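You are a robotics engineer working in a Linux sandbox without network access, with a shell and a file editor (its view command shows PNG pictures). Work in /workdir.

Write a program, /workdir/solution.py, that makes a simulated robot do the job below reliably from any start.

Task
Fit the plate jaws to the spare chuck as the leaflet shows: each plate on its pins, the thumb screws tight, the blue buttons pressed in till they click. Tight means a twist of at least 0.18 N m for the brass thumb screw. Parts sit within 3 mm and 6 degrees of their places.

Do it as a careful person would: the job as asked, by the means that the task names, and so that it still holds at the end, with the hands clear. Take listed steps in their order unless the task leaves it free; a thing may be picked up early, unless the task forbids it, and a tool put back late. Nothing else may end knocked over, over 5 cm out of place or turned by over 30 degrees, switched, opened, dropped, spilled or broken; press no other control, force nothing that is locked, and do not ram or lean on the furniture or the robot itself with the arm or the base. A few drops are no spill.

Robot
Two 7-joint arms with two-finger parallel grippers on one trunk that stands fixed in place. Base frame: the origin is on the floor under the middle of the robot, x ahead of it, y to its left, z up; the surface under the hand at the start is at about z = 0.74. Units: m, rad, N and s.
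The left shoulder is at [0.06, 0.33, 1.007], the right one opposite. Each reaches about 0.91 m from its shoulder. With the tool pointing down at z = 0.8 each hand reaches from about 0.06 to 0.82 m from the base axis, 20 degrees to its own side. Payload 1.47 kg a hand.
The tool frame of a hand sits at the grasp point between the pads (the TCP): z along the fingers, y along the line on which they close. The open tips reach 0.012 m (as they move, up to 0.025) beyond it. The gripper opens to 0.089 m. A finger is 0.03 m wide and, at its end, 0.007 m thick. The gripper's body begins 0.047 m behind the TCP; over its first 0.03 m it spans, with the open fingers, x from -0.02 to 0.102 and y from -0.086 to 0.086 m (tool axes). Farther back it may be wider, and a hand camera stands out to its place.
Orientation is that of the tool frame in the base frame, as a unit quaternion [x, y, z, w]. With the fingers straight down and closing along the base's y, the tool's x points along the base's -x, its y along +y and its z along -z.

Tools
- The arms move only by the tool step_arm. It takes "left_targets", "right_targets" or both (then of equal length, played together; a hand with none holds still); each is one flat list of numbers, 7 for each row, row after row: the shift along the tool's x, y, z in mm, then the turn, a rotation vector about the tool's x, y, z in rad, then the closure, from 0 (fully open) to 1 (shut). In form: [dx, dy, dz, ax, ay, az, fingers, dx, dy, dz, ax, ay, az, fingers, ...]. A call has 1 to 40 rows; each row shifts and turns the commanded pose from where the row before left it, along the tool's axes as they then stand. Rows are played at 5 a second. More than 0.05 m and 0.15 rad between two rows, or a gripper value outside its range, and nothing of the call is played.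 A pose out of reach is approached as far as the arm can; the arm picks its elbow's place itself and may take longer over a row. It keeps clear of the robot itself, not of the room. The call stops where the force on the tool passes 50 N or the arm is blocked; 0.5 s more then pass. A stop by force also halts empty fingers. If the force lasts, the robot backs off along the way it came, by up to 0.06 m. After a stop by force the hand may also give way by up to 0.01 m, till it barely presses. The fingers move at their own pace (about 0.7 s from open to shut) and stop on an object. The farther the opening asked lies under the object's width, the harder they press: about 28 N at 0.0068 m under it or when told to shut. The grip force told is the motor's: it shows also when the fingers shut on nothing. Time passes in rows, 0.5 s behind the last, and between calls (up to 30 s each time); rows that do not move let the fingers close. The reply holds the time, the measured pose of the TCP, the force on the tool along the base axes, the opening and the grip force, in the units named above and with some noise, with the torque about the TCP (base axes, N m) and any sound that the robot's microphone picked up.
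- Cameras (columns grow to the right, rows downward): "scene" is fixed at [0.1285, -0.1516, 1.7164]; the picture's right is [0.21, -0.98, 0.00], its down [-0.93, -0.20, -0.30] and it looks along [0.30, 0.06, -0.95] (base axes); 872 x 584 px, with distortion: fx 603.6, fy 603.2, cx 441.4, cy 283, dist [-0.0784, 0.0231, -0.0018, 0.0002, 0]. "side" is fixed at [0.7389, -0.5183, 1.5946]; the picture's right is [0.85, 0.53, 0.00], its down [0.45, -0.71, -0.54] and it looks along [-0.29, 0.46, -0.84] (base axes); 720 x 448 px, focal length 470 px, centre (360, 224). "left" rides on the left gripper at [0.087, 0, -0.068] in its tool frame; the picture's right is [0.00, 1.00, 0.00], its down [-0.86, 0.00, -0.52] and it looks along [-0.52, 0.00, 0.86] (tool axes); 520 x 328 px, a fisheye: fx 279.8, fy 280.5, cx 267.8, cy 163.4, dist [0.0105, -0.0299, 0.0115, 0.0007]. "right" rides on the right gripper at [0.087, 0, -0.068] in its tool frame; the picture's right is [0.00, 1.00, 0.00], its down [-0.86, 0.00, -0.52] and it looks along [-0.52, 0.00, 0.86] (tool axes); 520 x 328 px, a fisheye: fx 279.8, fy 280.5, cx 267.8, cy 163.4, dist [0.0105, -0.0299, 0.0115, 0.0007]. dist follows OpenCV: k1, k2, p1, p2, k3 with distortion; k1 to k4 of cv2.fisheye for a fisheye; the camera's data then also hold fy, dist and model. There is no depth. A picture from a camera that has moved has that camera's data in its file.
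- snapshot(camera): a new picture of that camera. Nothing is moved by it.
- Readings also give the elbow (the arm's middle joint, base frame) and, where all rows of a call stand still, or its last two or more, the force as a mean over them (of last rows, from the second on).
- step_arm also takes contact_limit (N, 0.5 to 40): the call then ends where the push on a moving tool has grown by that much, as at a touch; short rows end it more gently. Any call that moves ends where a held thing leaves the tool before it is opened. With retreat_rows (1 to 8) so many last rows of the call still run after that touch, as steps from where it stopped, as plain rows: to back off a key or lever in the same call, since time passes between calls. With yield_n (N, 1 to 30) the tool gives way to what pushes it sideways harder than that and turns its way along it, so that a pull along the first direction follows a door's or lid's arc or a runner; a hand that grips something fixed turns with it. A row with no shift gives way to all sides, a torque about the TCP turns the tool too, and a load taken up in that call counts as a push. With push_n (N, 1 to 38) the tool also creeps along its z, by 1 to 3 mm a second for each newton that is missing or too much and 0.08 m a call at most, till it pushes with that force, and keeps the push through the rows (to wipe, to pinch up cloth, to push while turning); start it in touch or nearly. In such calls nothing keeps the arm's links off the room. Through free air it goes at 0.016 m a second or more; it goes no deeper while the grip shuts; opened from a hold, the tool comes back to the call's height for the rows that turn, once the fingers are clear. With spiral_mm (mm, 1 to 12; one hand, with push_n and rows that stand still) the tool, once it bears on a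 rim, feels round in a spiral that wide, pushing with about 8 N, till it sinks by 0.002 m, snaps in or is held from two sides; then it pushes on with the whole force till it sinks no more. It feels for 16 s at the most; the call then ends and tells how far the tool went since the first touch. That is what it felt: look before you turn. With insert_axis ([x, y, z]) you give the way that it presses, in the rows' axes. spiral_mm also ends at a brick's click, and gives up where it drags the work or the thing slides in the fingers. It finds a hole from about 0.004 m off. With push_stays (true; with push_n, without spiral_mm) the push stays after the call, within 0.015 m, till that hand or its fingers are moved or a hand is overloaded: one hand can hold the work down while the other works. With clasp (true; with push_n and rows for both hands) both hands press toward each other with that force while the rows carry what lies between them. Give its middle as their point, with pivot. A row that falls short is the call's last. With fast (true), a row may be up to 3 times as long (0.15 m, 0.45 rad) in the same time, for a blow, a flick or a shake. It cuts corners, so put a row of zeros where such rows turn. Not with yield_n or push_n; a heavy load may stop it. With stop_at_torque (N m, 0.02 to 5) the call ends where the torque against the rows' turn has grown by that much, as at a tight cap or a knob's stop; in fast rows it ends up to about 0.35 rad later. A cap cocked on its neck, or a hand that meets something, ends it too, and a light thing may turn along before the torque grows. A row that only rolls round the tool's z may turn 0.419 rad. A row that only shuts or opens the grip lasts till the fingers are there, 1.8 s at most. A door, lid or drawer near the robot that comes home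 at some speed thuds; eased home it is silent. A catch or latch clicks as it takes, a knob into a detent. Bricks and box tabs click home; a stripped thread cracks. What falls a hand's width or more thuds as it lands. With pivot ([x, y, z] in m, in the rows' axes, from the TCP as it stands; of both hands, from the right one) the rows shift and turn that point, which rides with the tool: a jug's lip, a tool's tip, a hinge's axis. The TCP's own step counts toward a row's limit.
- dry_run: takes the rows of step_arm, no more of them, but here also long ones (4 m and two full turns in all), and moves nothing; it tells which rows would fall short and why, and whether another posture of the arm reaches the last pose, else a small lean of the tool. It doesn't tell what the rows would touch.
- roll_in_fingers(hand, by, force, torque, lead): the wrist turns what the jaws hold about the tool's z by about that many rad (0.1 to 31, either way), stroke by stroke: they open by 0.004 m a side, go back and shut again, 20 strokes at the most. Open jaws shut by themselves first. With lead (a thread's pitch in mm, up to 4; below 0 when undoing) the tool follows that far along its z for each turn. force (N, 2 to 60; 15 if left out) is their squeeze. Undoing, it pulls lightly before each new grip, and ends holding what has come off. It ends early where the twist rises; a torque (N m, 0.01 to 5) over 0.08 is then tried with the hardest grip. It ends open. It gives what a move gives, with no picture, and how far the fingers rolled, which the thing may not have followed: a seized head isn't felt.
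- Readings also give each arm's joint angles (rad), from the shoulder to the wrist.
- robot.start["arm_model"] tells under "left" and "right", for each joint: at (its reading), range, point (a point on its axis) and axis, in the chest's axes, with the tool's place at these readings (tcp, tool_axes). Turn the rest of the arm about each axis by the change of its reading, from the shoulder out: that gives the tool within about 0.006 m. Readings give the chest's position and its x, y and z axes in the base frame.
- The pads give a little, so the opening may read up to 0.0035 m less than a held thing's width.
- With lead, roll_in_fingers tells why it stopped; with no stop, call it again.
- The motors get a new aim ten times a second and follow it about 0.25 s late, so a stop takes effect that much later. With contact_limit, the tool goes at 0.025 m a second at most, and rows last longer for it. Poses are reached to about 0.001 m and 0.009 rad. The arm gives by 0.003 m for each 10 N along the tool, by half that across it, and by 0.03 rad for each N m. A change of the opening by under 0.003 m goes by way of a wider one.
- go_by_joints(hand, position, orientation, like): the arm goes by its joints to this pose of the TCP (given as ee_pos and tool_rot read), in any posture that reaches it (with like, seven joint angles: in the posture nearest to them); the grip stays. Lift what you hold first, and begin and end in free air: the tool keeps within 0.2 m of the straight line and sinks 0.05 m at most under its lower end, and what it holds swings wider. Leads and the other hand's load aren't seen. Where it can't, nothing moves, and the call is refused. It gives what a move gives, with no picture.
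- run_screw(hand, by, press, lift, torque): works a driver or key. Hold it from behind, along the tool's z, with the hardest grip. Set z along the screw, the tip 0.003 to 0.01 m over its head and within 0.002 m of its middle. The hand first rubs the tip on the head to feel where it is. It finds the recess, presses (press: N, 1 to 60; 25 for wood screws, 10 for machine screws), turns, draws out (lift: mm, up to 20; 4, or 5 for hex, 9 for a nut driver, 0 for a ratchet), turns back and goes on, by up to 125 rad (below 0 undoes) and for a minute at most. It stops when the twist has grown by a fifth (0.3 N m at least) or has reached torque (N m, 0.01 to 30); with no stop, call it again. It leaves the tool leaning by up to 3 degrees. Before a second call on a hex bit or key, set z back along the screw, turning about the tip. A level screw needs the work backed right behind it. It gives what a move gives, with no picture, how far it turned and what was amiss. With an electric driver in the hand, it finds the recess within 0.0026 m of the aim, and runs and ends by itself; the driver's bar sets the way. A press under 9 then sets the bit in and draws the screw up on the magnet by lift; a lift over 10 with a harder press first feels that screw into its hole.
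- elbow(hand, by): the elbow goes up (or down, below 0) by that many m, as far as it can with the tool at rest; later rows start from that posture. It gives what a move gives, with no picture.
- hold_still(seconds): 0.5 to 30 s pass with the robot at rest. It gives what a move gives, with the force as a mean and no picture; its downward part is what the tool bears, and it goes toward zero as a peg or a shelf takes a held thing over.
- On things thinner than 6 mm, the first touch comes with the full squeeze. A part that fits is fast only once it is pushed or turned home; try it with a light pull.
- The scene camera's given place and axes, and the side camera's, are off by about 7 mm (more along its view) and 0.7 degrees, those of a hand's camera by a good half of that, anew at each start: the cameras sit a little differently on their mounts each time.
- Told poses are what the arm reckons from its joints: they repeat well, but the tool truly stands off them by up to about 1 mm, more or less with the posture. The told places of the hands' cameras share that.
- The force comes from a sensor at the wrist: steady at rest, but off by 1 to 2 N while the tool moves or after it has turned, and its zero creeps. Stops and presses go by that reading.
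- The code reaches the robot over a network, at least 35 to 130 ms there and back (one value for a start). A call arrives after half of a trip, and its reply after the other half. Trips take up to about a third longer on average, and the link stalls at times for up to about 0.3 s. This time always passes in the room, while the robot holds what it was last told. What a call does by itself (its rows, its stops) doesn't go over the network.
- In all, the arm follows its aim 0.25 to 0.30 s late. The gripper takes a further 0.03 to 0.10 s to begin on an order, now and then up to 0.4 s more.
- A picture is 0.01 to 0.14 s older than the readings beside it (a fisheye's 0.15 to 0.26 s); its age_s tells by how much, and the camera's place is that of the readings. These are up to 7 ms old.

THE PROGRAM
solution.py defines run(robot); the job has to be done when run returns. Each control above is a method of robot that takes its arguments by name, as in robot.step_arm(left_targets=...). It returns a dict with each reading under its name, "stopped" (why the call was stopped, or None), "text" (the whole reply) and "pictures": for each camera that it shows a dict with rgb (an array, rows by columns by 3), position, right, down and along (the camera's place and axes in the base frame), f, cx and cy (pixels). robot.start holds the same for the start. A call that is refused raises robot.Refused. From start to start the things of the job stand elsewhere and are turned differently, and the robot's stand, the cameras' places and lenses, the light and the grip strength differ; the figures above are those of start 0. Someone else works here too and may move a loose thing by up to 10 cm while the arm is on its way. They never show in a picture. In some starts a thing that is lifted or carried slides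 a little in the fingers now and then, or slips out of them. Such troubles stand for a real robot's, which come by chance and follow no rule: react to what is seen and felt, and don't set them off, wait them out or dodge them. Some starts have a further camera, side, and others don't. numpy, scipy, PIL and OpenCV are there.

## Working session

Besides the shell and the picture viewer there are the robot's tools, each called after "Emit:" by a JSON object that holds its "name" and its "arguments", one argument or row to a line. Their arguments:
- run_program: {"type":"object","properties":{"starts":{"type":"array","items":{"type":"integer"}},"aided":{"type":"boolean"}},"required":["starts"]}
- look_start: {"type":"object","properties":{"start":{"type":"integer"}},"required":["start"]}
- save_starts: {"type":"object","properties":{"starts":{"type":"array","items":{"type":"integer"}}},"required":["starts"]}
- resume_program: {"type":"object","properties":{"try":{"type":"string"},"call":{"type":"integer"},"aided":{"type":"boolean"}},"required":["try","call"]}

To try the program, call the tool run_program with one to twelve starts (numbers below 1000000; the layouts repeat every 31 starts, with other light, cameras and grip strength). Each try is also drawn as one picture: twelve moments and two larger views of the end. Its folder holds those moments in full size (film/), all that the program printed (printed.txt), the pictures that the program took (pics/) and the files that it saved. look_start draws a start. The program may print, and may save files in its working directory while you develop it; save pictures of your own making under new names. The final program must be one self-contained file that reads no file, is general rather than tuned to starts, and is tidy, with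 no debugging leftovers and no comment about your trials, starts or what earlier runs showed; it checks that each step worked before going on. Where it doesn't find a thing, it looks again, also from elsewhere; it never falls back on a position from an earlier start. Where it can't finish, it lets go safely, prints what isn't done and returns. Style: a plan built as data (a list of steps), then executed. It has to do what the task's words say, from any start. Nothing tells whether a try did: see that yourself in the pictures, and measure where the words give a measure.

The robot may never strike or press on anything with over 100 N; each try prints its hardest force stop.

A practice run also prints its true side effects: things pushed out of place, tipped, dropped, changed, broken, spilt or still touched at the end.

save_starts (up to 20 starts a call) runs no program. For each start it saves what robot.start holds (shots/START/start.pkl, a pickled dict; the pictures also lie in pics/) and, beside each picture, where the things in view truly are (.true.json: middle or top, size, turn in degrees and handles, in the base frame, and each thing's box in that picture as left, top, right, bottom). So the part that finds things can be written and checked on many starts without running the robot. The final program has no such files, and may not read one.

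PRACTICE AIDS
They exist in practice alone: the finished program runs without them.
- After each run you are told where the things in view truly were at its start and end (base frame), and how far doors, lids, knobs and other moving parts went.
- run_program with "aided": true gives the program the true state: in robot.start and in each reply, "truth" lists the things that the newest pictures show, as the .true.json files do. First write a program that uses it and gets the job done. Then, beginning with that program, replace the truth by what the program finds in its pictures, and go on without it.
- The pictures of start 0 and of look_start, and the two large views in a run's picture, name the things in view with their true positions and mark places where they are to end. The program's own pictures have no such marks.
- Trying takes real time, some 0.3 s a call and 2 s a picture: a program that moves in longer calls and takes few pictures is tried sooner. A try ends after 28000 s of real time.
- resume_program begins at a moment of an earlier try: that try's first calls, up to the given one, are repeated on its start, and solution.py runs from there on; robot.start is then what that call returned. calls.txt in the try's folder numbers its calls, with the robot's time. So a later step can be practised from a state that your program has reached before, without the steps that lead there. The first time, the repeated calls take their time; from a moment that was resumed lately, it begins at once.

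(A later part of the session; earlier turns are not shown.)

```bash
cd /workdir && cat src/i_skills.py
```

```text
# ---------------------------------------------------------------- the work

HOVER = 50 * MM
# Where to try for a hole or for the pins, in a plate's frame; a miss towards the chuck's middle does the least harm.
PECKS = np.c_[np.vstack([np.zeros((2, 2)), circle(6) * -1.2, circle(12) * -2.3]) - [0.4, 0], np.zeros(20)] * MM
# How deep the tip of a screw or a button is in its socket.
SET_IN, RUN_DOWN, SCREWED_HOME, BUTTON_IN = in_mm(10.5, 15.3, 16.5, 8)
STROKE, SCREW_PITCH, TIGHT = 5.0, 1 * MM, 0.2


class Fitter(Bench):
    """The steps of the job. Each checks its own result and raises Trouble if that is not right."""

    def __init__(self, robot):
        super().__init__(robot)
        self.taken = None
        self.judged = []

    # ---- taking and letting go

    def grasp(self, arm, grip, width):
        """Close in on a thing from over it and grip it."""
        if arm.feel(grip, 5) > 3.5 * MM:
            arm.failed.append(grip)
            if abs(grip[1, 3]) > BLOCKS[0, 3]:
                self.resize_cloths(cv2.dilate)
            raise Trouble("the hand met something on its way down")
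        arm.set_gap(0)
        if not width - 4.5 * MM < arm.gap < width + 3 * MM:
            arm.failed.append(grip)
            raise Trouble(f"the fingers closed to {arm.gap / MM:.0f} mm, not {width / MM:.0f} mm")

    def lift(self, arm, load):
        """Lift what the fingers hold; from under a plate's edge it is first drawn out."""
        grip, terrain = arm.pose, self.terrain()
        outwards = unit((grip - self.chuck)[:3, 3] * [1, 1, 0])
        ways = [shifted(grip, 9 * MM * UP + out * outwards) for out in np.arange(0, 60, 4) * MM]
        free = next((T for T in ways if not terrain.overhangs(apply(T, load))), ways[0])
        for goal in ([] if free is ways[0] else [ways[0], free]) + [shifted(free, 11 * MM * UP)]:
            if arm.feel(goal, 10) > 5 * MM:
                arm.failed.append(grip)
                raise Trouble("the thing did not come up")
        self.taken = shifted(free, -9 * MM * UP), load

    def check_hold(self, arm, width):
        if arm.gap < width - 5 * MM:
            raise Trouble("the thing has slipped out of the fingers")

    def release(self, arm, gap):
        self.taken = None
        arm.set_gap(gap)
        self.rise(arm)

    def rise(self, arm):
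        arm.glide([shifted(arm.pose, HOVER * way_out(arm.pose))], 15 * MM)

    def let_go(self):
        """Set down what the hand still holds where it was taken, open the fingers and rise."""
        arm = self.working
        arm.play()
        if self.taken and arm.gap > 2 * MM:
            (grip, load), self.taken = self.taken, None
            if arm.feel(shifted(arm.pose, 20 * MM * UP), 10) < 5 * MM:
                self.travel(arm, shifted(grip, 20 * MM * UP), load)
                arm.feel(grip, 4)
        self.taken = None
        if arm.closure == 1:
            arm.set_gap(arm.gap + FINGER_PLAY)
        if arm.pose[2, 3] < PLATE_TOP + HOVER:
            self.rise(arm)

    def recover(self):
        """After a trouble: let go, and see how things now stand."""
        near_chuck = np.linalg.norm((self.working.pose - self.chuck)[:2, 3]) < 0.16
        try:
            self.let_go()
        except Trouble:
            self.let_go()
        place = self.working.pose[:3, 3]
        if self.calibrated:
            if near_chuck:
                self.inspect()
            self.search(place)

    # ---- moving screws and buttons

    def seize(self, move):
        """Grip a move's part where it now shows; gives the part in the tool's frame."""
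        arm, part = move.arm, move.part
        arm.set_gap(move.width + FINGER_PLAY, now=False)
        self.travel(arm, shifted(move.grip, HOVER * way_out(move.grip)))
        grip = shifted(move.grip, self.confirm(arm, arm.look(), part).centre - part.centre)
        self.grasp(arm, grip, move.width)
        held = part.moved(inverse(move.grip))
        held.centre += (inverse(arm.pose) @ grip)[:3, 3] * [1, 0, 1]
        return held

    def carry(self, move):
        """Take a part and bring it to the move's target, where it is still held."""
        arm, held = move.arm, self.seize(move)
        if in_same_hole(move.part, move.target):
            return
        load = held.slices().reshape(-1, 3)
        self.lift(arm, load)
        put = shifted(move.put, move.target.centre - apply(move.put, held.centre))
        self.travel(arm, shifted(put, 28 * MM * UP), load)
        self.check_hold(arm, move.width)
        if move.target.lean > 45 * DEG:
            arm.feel(shifted(put, -MM * UP), 3)
        elif move.target.kind is SCREW and move.target.centre[2] > PLATE_TOP:
            self.ease_in(arm, held, move.target)
        else:
            self.insert(arm, held, move.target)
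        self.check_hold(arm, move.width)

    def in_hand(self, view, held):
        """How the part lies in the fingers. One picture tells little of its distance, or of a round button's lean."""
        expected = held.moved(view.tool)
        seen, share = refine([view], expected, held=True, firm=(0.5, 0.5, 15 if held.kind is SCREW else 150))
        sight = unit(seen.centre - view.eye)
        seen = seen.moved(inverse(view.tool) @ pose(0.75 * sight * (sight @ (expected.centre - seen.centre))))
        return Part(held.kind, seen.centre, unit(seen.axis * [1, 0, 1])) if share > 0.25 else held

    def line_up(self, arm, held, target):
        """By sight: the part in the tool's frame, and the tool's pose that stands its tip on the target's hole."""
        holes, view = self.terrain().holes, arm.look()
        hole = holes[np.linalg.norm(holes[:, :2] - target.centre[:2], axis=1).argmin()]
        held = self.in_hand(view, held)
        kept, pixels = view.match(hole[None], 4 * MM)
        mouth = view.hit(pixels[0], hole[2]) if len(kept) else hole[:3]
        axis = arm.pose[:3, :3] @ held.axis
        R = turn(unit(np.cross(axis, -UP)) * angle_between(axis, -UP)) @ arm.pose[:3, :3]
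        return held, pose(mouth - R @ held.at(held.kind.tip), R)

    def insert(self, arm, held, target):
        """Set the held part's tip into the hole under it; if it lands on the rim, feel round for the hole."""
        for aside in in_mm(0, 0, 2.5, -2.5):
            held, touching = self.line_up(arm, held, target)
            depth = (apply(touching, held.centre) - target.centre)[2]
            touching = shifted(touching, aside * upright(touching)[:3, 0])
            arm.fly(shifted(touching, 6 * MM * UP), stride=12 * MM)
            if arm.feel(shifted(touching, -depth * UP), 3, 2.5 * MM) < 0.5 * depth or arm.heard("snap"):
                return
            felt = arm.play(rest=2, push_n=8, spiral_mm=3.5, insert_axis=held.axis.tolist())["stopped"] or ""
            sunk = (touching - arm.pose)[2, 3]
            if sunk > depth + 10 * MM:
                break
            if ("sank" in felt and sunk > 0.5 * depth) or arm.heard("snap") or arm.gap < 2 * MM:
                return
            if arm.feel(shifted(touching, 20 * MM * UP), 6) > 5 * MM and arm.reply["stopped"]:
                return
        raise Trouble(f"the {held.kind.name} does not find its hole")

    def ease_in(self, arm, held, target):
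        """Find a loose plate's hole with light pecks, and lower the screw only so far that it can drop onto its thread.

        Feeling round, or meeting the thread with the screw still held, would shake the other plates off their jaws.
        """
        outwards = turn(np.arctan2(*(target.centre - self.chuck[:3, 3])[1::-1]) * UP)
        for attempt, peck in enumerate(PECKS @ outwards.T):
            if attempt % 8 == 0:
                self.check_hold(arm, 2 * SCREW.radius)
                held, touching = self.line_up(arm, held, target)
            arm.fly(shifted(touching, peck + 2.5 * MM * UP), stride=10 * MM)
            if arm.feel(shifted(touching, peck - 5 * MM * UP), 3, MM) < 2.2 * MM:
                arm.feel(shifted(arm.pose, -2 * MM * outwards[:, 0]), 1.5, 0.4 * MM)
                arm.feel(shifted(arm.pose, (touching[2, 3] - 7 * MM - arm.pose[2, 3]) * UP), 3, MM)
                return
            if attempt % 8 == 7:
                arm.fly(shifted(touching, 20 * MM * UP), stride=10 * MM)
        raise Trouble("the thumb screw does not find its hole")

    def set_aside(self, move):
        """Make a move that ends at a stop on the part's way."""
        self.carry(move)
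        self.release(move.arm, move.width + FINGER_PLAY)
        rest = move.rest
        if rest.lean < 45 * DEG:
            rest = Part(rest.kind, rest.at(0.4 * (rest.kind.tip - rest.kind.shoulder)), rest.axis)
            self.parts[:0] = [rest] if borne_out(move.arm.look(), rest) else []
        self.search(rest.centre)

    def move_aside(self, parts):
        """The first move that takes one of these parts to a free place in the racks, or None."""
        for part in parts:
            in_the_air = standing(part.kind, self.chuck[:3, 3] + 140 * MM * UP, 0)
            move = Router(self.arms, self.terrain([part]), in_the_air).route(part, direct=False)
            if move and np.linalg.norm(move.rest.centre - part.centre) > 10 * MM:
                return move
        return None

    def make_ready(self):
        """Stand in the racks all parts that are perched, or would be hard to take once the plates are on."""
        goals = {SCREW: self.fitted(Socket("right", 0), SET_IN), BUTTON: self.fitted(Socket("right", 3), BUTTON_IN)}
        self.parts.sort(key=lambda part: (not is_perched(part, self.ground), -round(part.lean)))
        for _ in range(40):
            part = next((part for part in self.parts if part not in self.judged), None)
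            if part is None:
                return
            goal, later, move = goals[part.kind], self.terrain(self.parts + self.plates, JAWS), None
            if (is_perched(part, self.ground) or later.overhangs(part.slices().reshape(-1, 3))
                    or not Router(self.arms, later, goal).move(part, goal, Router.EASY)):
                move = self.move_aside([part])
            if move:
                self.set_aside(move)
            else:
                self.judged.append(part)

    def choose(self, goal):
        """The next move that brings a part nearer to this hole, or else frees one."""
        if not self.loose(goal.kind):
            self.search()
        parts = sorted(self.loose(goal.kind), key=lambda part: np.linalg.norm(part.centre - goal.centre))
        if not parts:
            raise Trouble(f"no {goal.kind.name} is to be seen")
        routers = []
        for part in parts:
            routers.append(Router(self.arms, self.terrain([part]), goal))
            move = routers[-1].move(part, goal, Router.MOST if in_same_hole(part, goal) else Router.EASY)
            if move:
                return move
        moves = [move for router, part in zip(routers, parts) if (move := router.route(part))]
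        if moves:
            return min(moves, key=lambda move: move.risk)
        move = self.move_aside(other for other in self.parts
                               if any(0 < np.linalg.norm(other.centre - part.centre) < 70 * MM for part in parts))
        if move is None:
            self.resize_cloths(cv2.erode)
            self.forget(parts[0])
            raise Trouble(f"no {goal.kind.name} can be gripped where it lies")
        return move

    def bring(self, goal):
        """Bring a part into its hole; gives the arm, which still holds it."""
        for _ in range(8):
            move = self.choose(goal)
            if move.target is goal:
                self.carry(move)
                return move.arm
            self.set_aside(move)
        raise Trouble(f"the {goal.kind.name} gets no nearer to its hole")

    # ---- fitting screws and buttons

    def see_fitted(self, arm, socket, depth):
        """Note a part as fitted if the hand's camera shows it in its socket."""
        view = arm.look()
        self.locate_chuck(view)
        self.depths.pop(socket, None)
        self.confirm(arm, view, self.fitted(socket, depth))
        self.depths[socket] = depth

    def set_in(self, socket):
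        """Stand a screw or a button in its socket."""
        if socket.kind is SCREW:
            self.check_all()
        depth = SET_IN if socket.kind is SCREW else BUTTON_IN
        arm = self.bring(self.fitted(socket, depth))
        self.release(arm, 2 * socket.kind.radius + FINGER_PLAY)
        self.see_fitted(arm, socket, depth)

    def reaching(self, place, twist=0.0):
        """A hand that can come straight down to this place, and its pose there."""
        for arm in self.hands():
            T = pose(place, hand_turn(arm.bearing(place) + twist))
            if arm.reaches(T) and arm.reaches(shifted(T, HOVER * UP)):
                return arm, T
        raise Trouble("no hand reaches the chuck")

    def clicks(self):
        return self.right.clicks + self.left.clicks

    def press_home(self):
        """Press on the buttons with shut fingers, the newest first, until all have clicked."""
        buttons = [socket for socket in reversed(self.depths) if socket.kind is BUTTON]
        for socket, force in product(buttons, (12, 18)):
            arm, touching = self.reaching(self.fitted(socket).at(BUTTON.sections[0][0] - tip_reach(0)))
            arm.set_gap(0, now=False)
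            self.travel(arm, shifted(touching, 6 * MM * UP))
            arm.feel(shifted(touching, -10 * MM * UP), force, 2 * MM)
            self.rise(arm)
            if self.clicks() >= len(buttons):
                return
        del self.depths[buttons[0]]
        raise Trouble("a button does not click")

    def straddle(self, socket):
        """Put open fingers round the head of a screw in its socket; gives the arm and its poses through one stroke."""
        screw = self.fitted(socket, SCREWED_HOME)
        arm, start = self.reaching(screw.at(4.5 * MM - tip_reach(2 * SCREW.radius)), STROKE / 2)
        arm.set_gap(2 * SCREW.radius + FINGER_PLAY, now=False)
        self.travel(arm, shifted(start, HOVER * UP))
        self.see_fitted(arm, socket, self.depths[socket])
        if arm.feel(start, 5) > 3 * MM:
            raise Trouble("the hand met something on its way to the screw")
        return arm, [arm.aim @ pose(1.2 * SCREW_PITCH * angle / (2 * np.pi) * UP, turn(angle * UP))
                     for angle in np.linspace(0, STROKE, 13)]

    def twist(self, arm, steps):
        if arm.play(steps, rest=0)["stopped"]:
            raise Trouble(f"the turning was {arm.reply['stopped']}")
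        self.check_hold(arm, 2 * SCREW.radius)

    def run_down(self, socket):
        """Turn a screw most of its way in, so that it keeps its plate on the jaw while the others are tightened."""
        arm, stroke = self.straddle(socket)
        opening, back = 2 * SCREW.radius + FINGER_PLAY, []
        for _ in range(6):
            self.twist(arm, [*back, 1.0, *stroke[1:]])
            back = [closure_for(opening), *stroke[-2::-1], None]
        self.release(arm, opening)
        self.see_fitted(arm, socket, RUN_DOWN)

    def tighten(self, socket):
        """Turn a screw until it resists a slow test turn with the full twist, then finish with a brisk turn."""
        arm, stroke = self.straddle(socket)
        opening, back = 2 * SCREW.radius + FINGER_PLAY, []
        test = [stroke[0] @ pose(R=turn(angle * UP)) for angle in (0.1, 0.2, 0.3, 0.4)]
        for _ in range(16):
            self.twist(arm, [*back, 1.0])
            if "torque" in (arm.play(test, rest=0, stop_at_torque=TIGHT)["stopped"] or ""):
                self.twist(arm, [arm.aim @ pose(R=turn(0.41 * row * UP)) for row in range(1, 6)])
                self.release(arm, opening)
                return self.see_fitted(arm, socket, SCREWED_HOME)
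            # Short strokes, as fingers that slip on a seated screw drag the chuck round.
            self.twist(arm, stroke[1:7])
            back = [closure_for(opening), *stroke[5::-1], None]
        raise Trouble("the screw does not get tight")

    # ---- moving and fitting plates

    def choose_plate(self, plates, grips, seat=None):
        """The arm, plate and grip with the most room that can go on to the seat, or else to a rest; or None."""
        choices, body = [], hand_points(PLATE_WIDTH, PLATE_OPENING)[1]
        for plate in plates:
            terrain = self.terrain([plate])
            rooms = room_score(terrain.clearance(shifted(plate @ grips, MM * UP), body))
            costs = awkwardness(grips) - rooms + np.linalg.norm(middle_of(plate) - self.chuck[:3, 3]) - 30 * plate[2, 3]
            for arm in self.arms:
                own = costs + 2 * (arm is self.right) + 4 * arm.distrust(plate @ grips)
                choices += zip(own, repeat((arm, plate, terrain)), grips)
        for cost, (arm, plate, terrain), grip in sorted(choices, key=lambda choice: choice[0]):
            if cost < np.inf and arm.can_work_at(plate @ grip, terrain):
                goal = free_rest(arm, plate, grip, terrain) if seat is None else seat
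                if goal is not None and arm.can_work_at(goal @ grip, terrain):
                    return arm, plate, grip
        return None

    def take_plate(self, arm, plate, grip):
        """Grip a plate where it now shows and lift it; gives whether it has its top side up."""
        arm.set_gap(PLATE_OPENING, now=False)
        self.travel(arm, shifted(plate @ grip, HOVER * way_out(plate @ grip)))
        view = arm.look()
        seen = fit_plate([view], plate, 5 * MM, firm=1)
        self.forget(plate)
        if seen is None:
            raise Trouble("the plate is no longer where it was")
        self.grasp(arm, seen @ grip, PLATE_WIDTH)
        self.lift(arm, plate_load(grip))
        return shows_top(view, seen)

    def rest_plate(self, arm, plate, grip):
        """Lay the plate that has been taken on a free pair of rests."""
        rest = free_rest(arm, plate, grip, self.terrain())
        if rest is None:
            raise Trouble("no rest is free for the plate")
        self.travel(arm, shifted(rest @ grip, 20 * MM * UP), plate_load(grip))
        arm.feel(shifted(rest @ grip, -MM * UP), 4)
        self.check_hold(arm, PLATE_WIDTH)
        self.release(arm, PLATE_OPENING)
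        self.plates.insert(0, rest)

    def meeting(self, grip):
        """Where the left hand can hold a plate's end up to the right one: its pose, and the poses of the other."""
        terrain, body = self.terrain(), hand_points(PLATE_THICKNESS, PLATE_OPENING)[1]
        end = middle_of(inverse(grip)) + [-40 * MM - tip_reach(PLATE_THICKNESS), 0, PLATE_THICKNESS / 2]
        pinch = pose(end, np.roll(np.eye(3), 1, axis=0))
        steps = pinch @ [pose(-HOVER * UP), *(pose(R=turn(angle * UP)) for angle in np.linspace(0, -np.pi, 13))]
        for z, y, x, yaw in product((0.125, 0.155), (0.2, 0.15), (0.0, -0.07, 0.07), (70, 60, 80)):
            T = pose([x, y, z], hand_turn(yaw * DEG, -70 * DEG))
            if (terrain.clearance(shifted(T, -10 * MM * UP)[None], np.vstack([body, plate_load(grip)])).all()
                    and self.left.can_work_at(T, terrain)
                    and all(self.right.can_work_at(step, terrain) for step in T @ steps)):
                return T, T @ steps
        raise Trouble("the hands have no place to turn the plate over")

    def turn_over(self, grip):
        """The right hand takes the left one's plate by its end, rolls it over and gives it back; gives the new grip."""
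        left, right = self.left, self.right
        holding, (waiting, pinch, *roll) = self.meeting(grip)
        self.travel(left, holding, plate_load(grip))
        right.set_gap(40 * MM, now=False)
        self.go_over(right, waiting)
        try:
            self.grasp(right, pinch, PLATE_THICKNESS)
            left.set_gap(FULL_GAP)
            left.fly(holding @ pose(-HOVER * UP), stride=15 * MM)
            right.play(right.board @ roll)
            self.check_hold(right, PLATE_THICKNESS)
            self.grasp(left, holding @ pose(-MM * UP), PLATE_WIDTH)
        finally:
            right.set_gap(40 * MM)
            right.move(right.pose @ pose(-HOVER * UP), stride=15 * MM)
            self.go_over(right, PARKING["right"])
        return pose([2 * PLATE_MIDDLE, 0, MM], turn(np.pi * UP)) @ grip

    def drag(self, plate, shifts):
        """Press the shut fingers on a plate and slide it, by the first of these shifts for which the hand has room."""
        terrain, body = self.terrain([plate]), hand_points(0, 0)[1]
        presses = np.array([pose(apply(plate, [PLATE_MIDDLE, y, 0]), hand_turn(yaw * DEG, tilt * DEG))
                            @ pose([PAD_HALF_WIDTH * (tilt > 0), 0, -tip_reach(0)])
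                            for y, tilt, yaw in product(in_mm(0, 20, -20, 40, -40), (0, 25), range(0, 360, 45))])
        for shift in shifts:
            rooms = np.min([terrain.clearance(shifted(presses, share * shift + 5 * MM * UP), body)
                            for share in (0, 0.5, 1)], axis=0)
            for press, arm in product(presses[rooms > 2 * MM], self.hands()):
                if not arm.distrust(press) and all(arm.can_work_at(T, terrain) for T in (press, shifted(press, shift))):
                    arm.set_gap(0, now=False)
                    self.travel(arm, shifted(press, 25 * MM * UP))
                    self.forget(plate)
                    arm.feel(shifted(press, -10 * MM * UP), 4)
                    arm.move(shifted(arm.pose, shift), stride=4 * MM, push_n=9, insert_axis=(-arm.pose[2, :3]).tolist())
                    arm.move(shifted(arm.pose, HOVER * UP), stride=15 * MM)
                    self.search(middle_of(plate) + shift)
                    return True
        return False

    def make_room(self, plate):
        """For a plate that cannot be gripped: slide it, or take another off its jaw again."""
        floor = Terrain(self.ground.heights)
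        floor.add_chuck(self.chuck, jaws=())
        for other in self.plates:
            if other is not plate:
                floor.add_plate(other)
        ways = slides(plate, self.arms, self.terrain([plate]), floor)[:16]
        if self.drag(plate, [shift for shift, good in ways if good]):
            return
        beside = middle_of(plate) + [0, 30 * MM, 0]
        for jaw in sorted(self.seated, key=lambda jaw: np.linalg.norm(self.seat(jaw)[:3, 3] - beside)):
            if Socket(jaw, 0) not in self.depths:
                self.seated.remove(jaw)
                self.plates.insert(0, self.seat(jaw))
                if choice := self.choose_plate(self.plates[:1], PLAIN_GRIPS):
                    self.take_plate(*choice)
                    self.rest_plate(*choice)
                raise Trouble(f"the {jaw} plate had to come off again to make room")
        if not self.drag(plate, [shift for shift, _ in ways]):
            raise Trouble("a plate can neither be gripped nor slid")

    def next_plates(self):
        """The plates nearest to the chuck, as there is ever less room there: any that fell, else the first row."""
        if not self.plates:
            self.search()
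        distances = [np.linalg.norm((middle_of(plate) - self.chuck[:3, 3])[:2]) for plate in self.plates]
        for reach in (0.145, 0.2, np.inf):
            if plates := [plate for plate, distance in zip(self.plates, distances) if distance < reach]:
                return plates
        raise Trouble("no plate is to be seen")

    def fit_jaw_plate(self, jaw):
        """Bring a plate onto a jaw; it is first freed and turned over if need be."""
        for _ in range(14):
            plates = self.next_plates()
            plain = self.choose_plate(plates, PLAIN_GRIPS, self.seat(jaw)) or self.choose_plate(plates, PLAIN_GRIPS)
            rims = np.vstack([apply(plate, PLATE_OUTLINE) for plate in plates])
            neighbours = [part for part in self.parts if np.linalg.norm(rims - part.centre, axis=1).min() < 35 * MM]
            if not plain and (move := self.move_aside(neighbours)):
                self.set_aside(move)
            elif choice := plain or self.choose_plate(plates, PLATE_GRIPS):
                arm, plate, grip = choice
                ready = self.take_plate(arm, plate, grip)
                if plain and not ready and arm is self.left:
                    grip, ready = self.turn_over(grip), True
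                if plain and ready and arm.can_work_at(self.seat(jaw) @ grip, self.terrain()):
                    return self.seat_plate(arm, grip, jaw)
                self.rest_plate(arm, plate, grip)
            else:
                self.make_room(plates[0])
        raise Trouble("the plate gets no nearer to its jaw")

    def seat_plate(self, arm, grip, jaw):
        """Carry the held plate low to the chuck's side, so that it passes over no other, and set it on its pins."""
        seat, load = self.seat(jaw), plate_load(grip)
        beside = self.chuck[:3, 3] + 0.15 * unit(np.round(seat[:3, 0]) + [0, 1.01, 0])
        if arm.pose[1, 3] > 0.12:
            self.go_over(arm, pose(beside + 70 * MM * UP, (seat @ grip)[:3, :3]), load, down=False)
        self.travel(arm, shifted(seat @ grip, 28 * MM * UP), load)
        seated = self.set_on_pins(arm, inverse(grip), seat)
        # The plate's weight lies over the jaw's end. Pushed outwards, it wedges on its pins and stays.
        arm.move(shifted(seated, 2.5 * MM * seat[:3, 0] + 1.5 * MM * UP))
        arm.move(shifted(seated, 2.5 * MM * seat[:3, 0] - 1.5 * MM * UP))
        arm.set_gap(PLATE_WIDTH + 4 * MM)
        self.release(arm, PLATE_WIDTH + 13 * MM)
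        self.seated.add(jaw)
        if not self.sits_well(arm.look(), jaw) and not self.inspect():
            raise Trouble("a plate does not sit on its pins")

    def set_on_pins(self, arm, held, seat):
        """Line the held plate up by sight and lower it until it goes over its pins; gives the tool's pose there."""
        for attempt, peck in enumerate(np.vstack([PECKS[:1], PECKS[:14]]) @ seat[:3, :3].T):
            self.check_hold(arm, PLATE_WIDTH)
            view = arm.look()
            register(view, self.chuck_holes())
            seen = next((seen for within in (4 * MM, 9 * MM)
                         if (seen := fit_plate([view], view.tool @ held, within)) is not None), None)
            if seen is None:
                raise Trouble("the plate has shifted too far in the fingers")
            held = inverse(view.tool) @ seen
            seated = shifted(seat, peck) @ inverse(seen) @ arm.pose
            arm.fly(shifted(seated, 10 * MM * UP), stride=10 * MM)
            if attempt:
                arm.feel(shifted(seated, -5 * MM * UP), 12, 2 * MM)
                if arm.pose[2, 3] - seated[2, 3] < 0.5 * PIN_HEIGHT:
                    return pose([*arm.pose[:2, 3], seated[2, 3]], arm.pose[:3, :3])
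                arm.fly(shifted(seated, 10 * MM * UP), stride=10 * MM)
        raise Trouble("the plate does not go onto its pins")

    # ---- the end

    def check_all(self):
        if not self.inspect():
            raise Trouble("something on the chuck is out of place")

    def withdraw(self):
        self.working.set_gap(FULL_GAP, now=False)
        self.travel(self.working, PARKING[self.working.side])


def in_same_hole(part, other):
    return max(part.lean, other.lean) < 20 * DEG and np.linalg.norm((part.centre - other.centre) * [1, 1, 0.4]) < 5 * MM
```

```bash
cd /workdir && cat src/h_bench.py src/j_plan.py
```

```text
# ---------------------------------------------------------------- the bench

PARKING = {"right": pose([-0.03, -0.39, 0.27], hand_turn(0)), "left": pose([-0.1, 0.45, 0.29], hand_turn(0))}
NO_LOAD = np.zeros((0, 3))

# Sights as x and y of what is looked at, the hand's yaw and tilt, and the camera's distance; in mm and degrees.
SURVEYS = {"right": ((20, -230, 90, 25, 270), (-70, -200, 90, 10, 230), (110, -200, 90, 10, 230),
                     (20, -20, 90, 25, 280), (90, -110, 0, 20, 270), (-60, -110, 0, 20, 270),
                     (100, -10, -90, 10, 260), (-70, -10, -90, 10, 260), (20, -220, -90, 25, 270)),
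           "left": ((10, 200, -90, 25, 280), (0, -40, -90, 20, 250), (0, 0, 0, 15, 280),
                    (0, -70, 90, 0, 260), (0, -30, 90, 10, 210), (10, 160, 90, 20, 280))}
OUTSKIRTS = {"right": ((-70, -360, 90, 20, 280), (150, -340, 90, 20, 280), (170, -180, 0, 35, 290),
                       (-150, -150, 0, 15, 260), (150, -340, -90, 20, 280), (-70, -360, -90, 20, 280)),
             "left": ((-80, 130, 90, 10, 260), (130, 130, 90, 10, 260), (170, 30, 0, 35, 290),
                      (-150, 60, 0, 15, 260), (130, 290, -90, 15, 280), (-80, 290, -90, 15, 280))}
# From where the right hand looks for the board, round the place where it would lie in front of the robot.
LOOKOUTS = ((-0.05, -0.3), (-0.05, -0.15), (-0.17, -0.3), (0.05, -0.3), (-0.05, -0.4), (-0.05, 0.0))


class Bench:
    """What is known of the things on the table, and the looking and travelling over it."""

    def __init__(self, robot):
        self.robot = robot
        self.arms = self.right, self.left = Arm(robot, "right"), Arm(robot, "left")
        self.working = self.right
        self.ground, self.chuck, self.calibrated = bare_board(), np.eye(4), False
        # The loose things, and how many plates, screws and buttons the last search did not find.
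        self.parts, self.plates, self.unfound = [], [], np.zeros(3)
        # The jaws that bear a plate, and how deep a part is in each socket that has one.
        self.seated, self.depths = set(), {}

    # ---- what is known

    def seat(self, jaw):
        return seat_of(self.chuck, jaw)

    def fitted(self, socket, depth=None):
        return standing(socket.kind, holes_of(self.seat(socket.jaw))[socket.index], depth or self.depths[socket])

    def chuck_holes(self):
        """The open holes on top of the chuck, be they in a bare jaw or in its plate."""
        holes = [holes_of(self.seat(jaw))[index] for jaw in JAWS if jaw in self.seated
                 for index in range(len(PLATE_HOLES)) if Socket(jaw, index) not in self.depths]
        holes += [[*self.seat(jaw)[:2, 3], *JAW_HOLES[0, 2:]] for jaw in JAWS if jaw not in self.seated]
        return np.array(holes)

    def terrain(self, without=(), seated=()):
        """The terrain, as if these things were gone and these jaws had plates; unscrewed plates get a wide berth."""
        terrain = Terrain(self.ground.heights)
        terrain.holes = np.vstack([RACK_HOLES, self.chuck_holes()])
        terrain.add_chuck(self.chuck)
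        for jaw in self.seated.union(seated):
            terrain.add_plate(self.seat(jaw), 0 if Socket(jaw, 0) in self.depths else 4 * MM)
        for thing in self.plates + self.parts + [self.fitted(socket) for socket in self.depths]:
            if not any(thing is other for other in without):
                (terrain.add_part if isinstance(thing, Part) else terrain.add_plate)(thing)
        return terrain

    def resize_cloths(self, change):
        """The things beside the board are soft and their edges are known only roughly: erode or dilate them by 2 mm."""
        board = bare_board().heights
        self.ground = Terrain(change(self.ground.heights * (self.ground.heights > board), np.ones((5, 5), np.uint8)))
        self.ground.lift(board)

    def forget(self, thing):
        self.parts = [part for part in self.parts if part is not thing]
        self.plates = [plate for plate in self.plates if plate is not thing]

    def loose(self, kind):
        return [part for part in self.parts if part.kind is kind]

    def missing(self):
        """How many plates, screws and buttons are not accounted for."""
        return np.maximum([len(JAWS) - len(self.plates) - len(self.seated),
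                           *(kind.count - sum(thing.kind is kind for thing in (*self.parts, *self.depths))
                             for kind in (SCREW, BUTTON))], 0)

    # ---- travelling

    def hands(self):
        return self.arms if self.working is self.right else self.arms[::-1]

    def travel(self, arm, goal, load=NO_LOAD):
        """Bring a hand to a pose, with the other one out of its way."""
        if arm is not self.working:
            self.travel(self.working, PARKING[self.working.side])
            self.working = arm
        if arm.stray > 0.6 and not len(load):
            self.straighten(arm)
        self.go_over(arm, goal, load)
        if arm.stray > 1.0 and not len(load):
            self.straighten(arm)
            self.go_over(arm, goal)

    def go_over(self, arm, goal, load=NO_LOAD, down=True):
        """Go up, over and down, as low as the hand and its load clear everything; a load stays over the table."""
        terrain, start, nearest = self.terrain(), arm.pose, TABLE_EDGE + 80 * MM if len(load) else -1.0
        terrain.lift(50 * MM)
        gaps = sorted(round(gap, 3) for gap in (arm.gap, arm.gap if len(load) else (1 - arm.closure) * FULL_GAP))
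        body = np.vstack([hand_points(*gaps)[1], load])
        for level in np.arange(min(start[2, 3], goal[2, 3]), 0.42, 12 * MM):
            first, last = (shifted(T, max(level - T[2, 3], 0) * UP) for T in (start, goal))
            corners = [first, arm.eased(first, nearest), arm.eased(last, nearest), last]
            poses = [T for a, b in zip(corners, corners[1:]) for T in arm.way(arm.board @ a, arm.board @ b, 9 * MM)]
            if terrain.clearance(shifted(inverse(arm.board) @ poses, -10 * MM * UP), body).min() > 5 * MM:
                break
        else:
            raise Trouble(f"the {arm.side} hand has no free way")
        stride = (30 if len(load) else 42) * MM
        if is_steep(last):
            # Leaning the hand over lets the elbow sink, so it is done in two halves with the elbow raised after each.
            leaning = inverse(arm.board) @ arm.way(arm.board @ corners[2], arm.board @ last, 9 * MM)
            for goals in ([*corners[:3], leaning[len(leaning) // 2]], [last]):
                arm.glide(goals, stride)
                arm.raise_elbow()
            corners = []
        arm.fly(*corners, goal if down else last, stride=stride)

    def straighten(self, arm):
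        """Turning the hand makes the elbow stray; swing it back up, high enough for the hand's swerve."""
        high = shifted(arm.pose, max(0.15 + 0.06 * arm.stray - arm.pose[2, 3], 0) * UP)
        if arm.reaches(arm.eased(high)):
            arm.move(high, arm.eased(high))
            with suppress(self.robot.Refused):
                arm.swing(arm.eased(high))

    # ---- looking

    def look_over(self, arm, sights):
        """Yield a view for each of these sights that the hand has room for."""
        terrain = self.terrain()
        arm.set_gap(FULL_GAP, now=False)
        for x, y, yaw, tilt, distance in sights:
            T = arm.looking_at(np.array([x, y, 25]) * MM, yaw * DEG, tilt * DEG, distance * MM)
            lowered = shifted(T, -15 * MM * UP)[None]
            if arm.reaches(T) and terrain.clearance(lowered, hand_points(FULL_GAP, FULL_GAP)[1])[0] > 5 * MM:
                self.travel(arm, T)
                yield arm.look()

    def find_the_board(self):
        """Find the board roughly, in the first picture or else from places over the table."""
        arm = self.right
        view = arm.view_of(self.robot.start["pictures"]["right"])
        for each in self.arms:
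            each.swing(PARKING[each.side])
        for lookout in (*LOOKOUTS, None):
            score, found = find_pattern(view, KIT_HOLES, turned=40, moved=0.5)
            if score >= 7:
                self.left.board = self.right.board = arm.board @ found
                return
            if lookout:
                arm.fly(pose([*lookout, 0.29], hand_turn(0, 25 * DEG)))
                view = arm.look()
        raise Trouble("the board is not to be seen")

    def survey(self):
        """Calibrate both hands' cameras on the kit's holes, and find all things."""
        views = []
        for arm in self.arms:
            arm.board = self.right.board
            own = list(self.look_over(arm, SURVEYS[arm.side]))
            arm.calibrate(own)
            views += own
        self.calibrated = True
        add_cloths(self.ground, views)
        add_leaflet(self.ground, views)
        self.take_stock(views)
        self.search(views=views)

    def take_stock(self, views):
        """Forget the loose things that these views show to be gone, and note those that they show anew."""
        taken = np.vstack([apply(self.chuck, JAW_HOLES[:, :3]) - 3 * MM * UP,
                           *(self.seat(jaw)[:3, 3] for jaw in self.seated)])
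        for plate in find_plates(views, self.ground):
            if np.linalg.norm(taken - plate[:3, 3], axis=1).min() > 10 * MM:
                if plate[2, 2] > np.cos(3 * DEG):
                    plate = pose(plate[:3, 3], turn(np.arctan2(plate[1, 0], plate[0, 0]) * UP))
                self.plates = [plate] + [old for old in self.plates if np.linalg.norm((old - plate)[:3, 3]) > 30 * MM]
        del self.plates[len(JAWS) - len(self.seated):]
        for part in self.parts:
            near = [view for view in views if np.linalg.norm(view.eye - part.centre) < 0.3]
            near = showing(near, part, self.terrain([part]))
            if len(near) > 1 and not any(borne_out(view, part, 4 * MM) for view in near):
                self.forget(part)
        ground = self.terrain(without=self.parts)
        places = places_over(ground, (TABLE_EDGE - 15 * MM, -0.48), (0.32, 0.42))
        places = places[self.ground.height(places) < 45 * MM]
        for kind in (SCREW, BUTTON):
            known = self.loose(kind) + [self.fitted(socket) for socket in self.depths if socket.kind is kind]
            self.parts[:0] = find_parts(views, kind, ground, places, known)

    def search(self, near=None, views=()):
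        """Look for missing things: first round a place, then all over the board, then farther out.

        A search round a place is for what has just gone missing, not for what the last search could not find either.
        """
        rounds = [(arm, sights[arm.side]) for sights in (SURVEYS, OUTSKIRTS)[bool(views):] for arm in self.arms]
        if near is not None:
            x, y = np.clip(near[:2] / MM, (-150, -340), (170, 280))
            rounds[:0] = [(self.working, [(x, y, yaw, 12, 240) for yaw in (90, 0, -90)]),
                          (self.working, [(x, y, yaw, 30, 290) for yaw in (-120, -45, 45, 120)])]
        views = list(views)
        for arm, sights in rounds:
            if np.all(self.missing() <= (0 if near is None else self.unfound)):
                break
            for view in self.look_over(arm, sights):
                register(view, np.vstack([RACK_HOLES, self.chuck_holes()]))
                views.append(view)
            if len(views) > 1:
                self.take_stock(views[-15:])
        self.unfound = self.missing()

    def confirm(self, arm, view, part):
        """A part as a hovering hand's view shows it. If it does not, the hand looks from other sides and comes back."""
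        hover, closure, seen = arm.pose, arm.closure, borne_out(view, part)
        self.forget(part)
        if seen is None:
            self.search(part.centre)
            seen = next((other for other in self.loose(part.kind) if part.is_like(other, 4 * MM)), None)
            if seen is None:
                raise Trouble(f"the {part.kind.name} does not show where it should be")
            arm.closure = closure
            self.travel(arm, hover)
            self.forget(seen)
        return seen

    def locate_chuck(self, view, afresh=False):
        """The chuck stands loose: follow it by its open holes; to find it afresh, also by the fitted parts."""
        holes, parts = self.chuck_holes(), [self.fitted(socket) for socket in self.depths if afresh]
        _, change = find_pattern(view, holes, *((180, 0.14) if afresh else (4, 8 * MM)), parts)
        if change is None:
            return
        kept, pixels = view.match(holes_of(change, holes), 3 * MM)
        marks = [(hole[:3], pixel, 1) for hole, pixel in zip(holes[kept], pixels)]
        marks += [(part.centre, view.project(seen.centre), 0.3)
                  for part in parts if (seen := borne_out(view, part.moved(change)))]
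        if len(marks) >= 3 + afresh:
            places, pixels, weights = map(np.array, zip(*marks))

            def misses(x):
                return ((view.project(apply(level_nudge(x) @ change, places)) - pixels) * weights[:, None]).ravel()

            fit = least_squares(misses, np.zeros(3), loss="soft_l1")
            if np.quantile(np.abs(fit.fun), 0.7) < 1.5:
                self.chuck = level_nudge(fit.x) @ change @ self.chuck

    def sits_well(self, view, jaw):
        """Whether a plate shows on a jaw's pins; until it is screwed down it may hang a little over the jaw's end."""
        register(view, self.chuck_holes())
        seen = fit_plate([view], self.seat(jaw))
        if seen is None:
            return False
        off = inverse(self.seat(jaw)) @ seen
        angles = turn_vector(off[:3, :3]) / DEG
        return np.linalg.norm(off[:3, 3]) < 3.3 * MM and np.all(np.abs(angles - [0, 3.3, 0]) < (3, 6.5, 3))

    def inspect(self):
        """Look down on the chuck; a plate or part that no view shows in its place no longer counts as fitted."""
        jaws, sockets = {jaw for jaw in self.seated if Socket(jaw, 0) not in self.depths}, set(self.depths)
        x, y = self.chuck[:2, 3] / MM
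        for arm in self.hands():
            for view in self.look_over(arm, [(x, y, yaw, 20, 250) for yaw in (0, 70, -70)]):
                self.locate_chuck(view, afresh=True)
                jaws = {jaw for jaw in jaws if not self.sits_well(view, jaw)}
                sockets = {socket for socket in sockets if not borne_out(view, self.fitted(socket))}
                if not jaws and not sockets:
                    return True
        self.seated -= jaws
        self.depths = {socket: depth for socket, depth in self.depths.items() if socket not in sockets}
        return False


# ---------------------------------------------------------------- the plan

@dataclass
class Step:
    """A step is done once its action has run through; if it has a test, for as long as that holds.

    The job goes on without a step that is not needed, once its tries are used up.
    """
    name: str
    action: Callable
    test: Callable = None
    tries: int = 8
    needed: bool = True
    ran: bool = False

    def is_open(self):
        return not (self.test() if self.test else self.ran) and (self.needed or self.tries > 0)


def make_plan(fitter):
    """The leaflet's steps in its order, after the looking and the laying ready."""
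    def plate_step(jaw):
        return Step(f"set a plate on the pins of the {jaw} jaw", partial(fitter.fit_jaw_plate, jaw),
                    lambda: jaw in fitter.seated)

    def part_step(name, action, socket, depth, tries=8):
        return Step(f"{name} the {socket.jaw} plate", partial(action, socket),
                    lambda: fitter.depths.get(socket, 0) >= depth, tries)

    def button_steps(count, socket):
        name = f"button {socket.index - 2}"
        return (part_step(f"set {name} into", fitter.set_in, socket, BUTTON_IN),
                Step(f"press {name} of the {socket.jaw} plate till it clicks", fitter.press_home,
                     lambda: fitter.clicks() >= count, tries=4))

    screws = [Socket(jaw, 0) for jaw in JAWS]
    buttons = [Socket(jaw, index) for jaw in ("far", "right", "left", "near") for index in (3, 4)]
    return [
        Step("find the board", fitter.find_the_board, tries=1),
        Step("find the plates, screws and buttons", fitter.survey, tries=3),
        Step("stand awkward screws and buttons in the racks", fitter.make_ready, tries=10, needed=False),
        *(plate_step(jaw) for jaw in JAWS),
        *(part_step("set a thumb screw into", fitter.set_in, socket, SET_IN) for socket in screws),
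        *(part_step("run down the thumb screw of", fitter.run_down, socket, RUN_DOWN, tries=4) for socket in screws),
        *(part_step("tighten the thumb screw of", fitter.tighten, socket, SCREWED_HOME, tries=3) for socket in screws),
        *(step for count, socket in enumerate(buttons, 1) for step in button_steps(count, socket)),
        Step("look the work over", fitter.check_all, tries=4),
        Step("take the hands clear", fitter.withdraw, tries=2),
    ]


def attempt(name, action, robot):
    """Run an action and tell whether it worked; a fit that cannot be worked out is a trouble like any other."""
    try:
        action()
        return True
    except (Trouble, robot.Refused, LookupError, ValueError, cv2.error) as trouble:
        print(f"{name}: {trouble}")
        return False


def run(robot):
    fitter = Fitter(robot)
    plan = make_plan(fitter)
    while (open_steps := [step for step in plan if step.is_open()]) and open_steps[0].tries:
        step = open_steps[0]
        step.tries -= 1
        step.ran = attempt(step.name, step.action, robot)
        if step.ran:
            print("Done:", step.name)
        else:
            attempt("look again", fitter.recover, robot)
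    if open_steps:
        attempt("let go", fitter.let_go, robot)
        attempt("take the hands clear", fitter.withdraw, robot)
        print("Not done:", *(step.name for step in open_steps), sep="\n  ")
```

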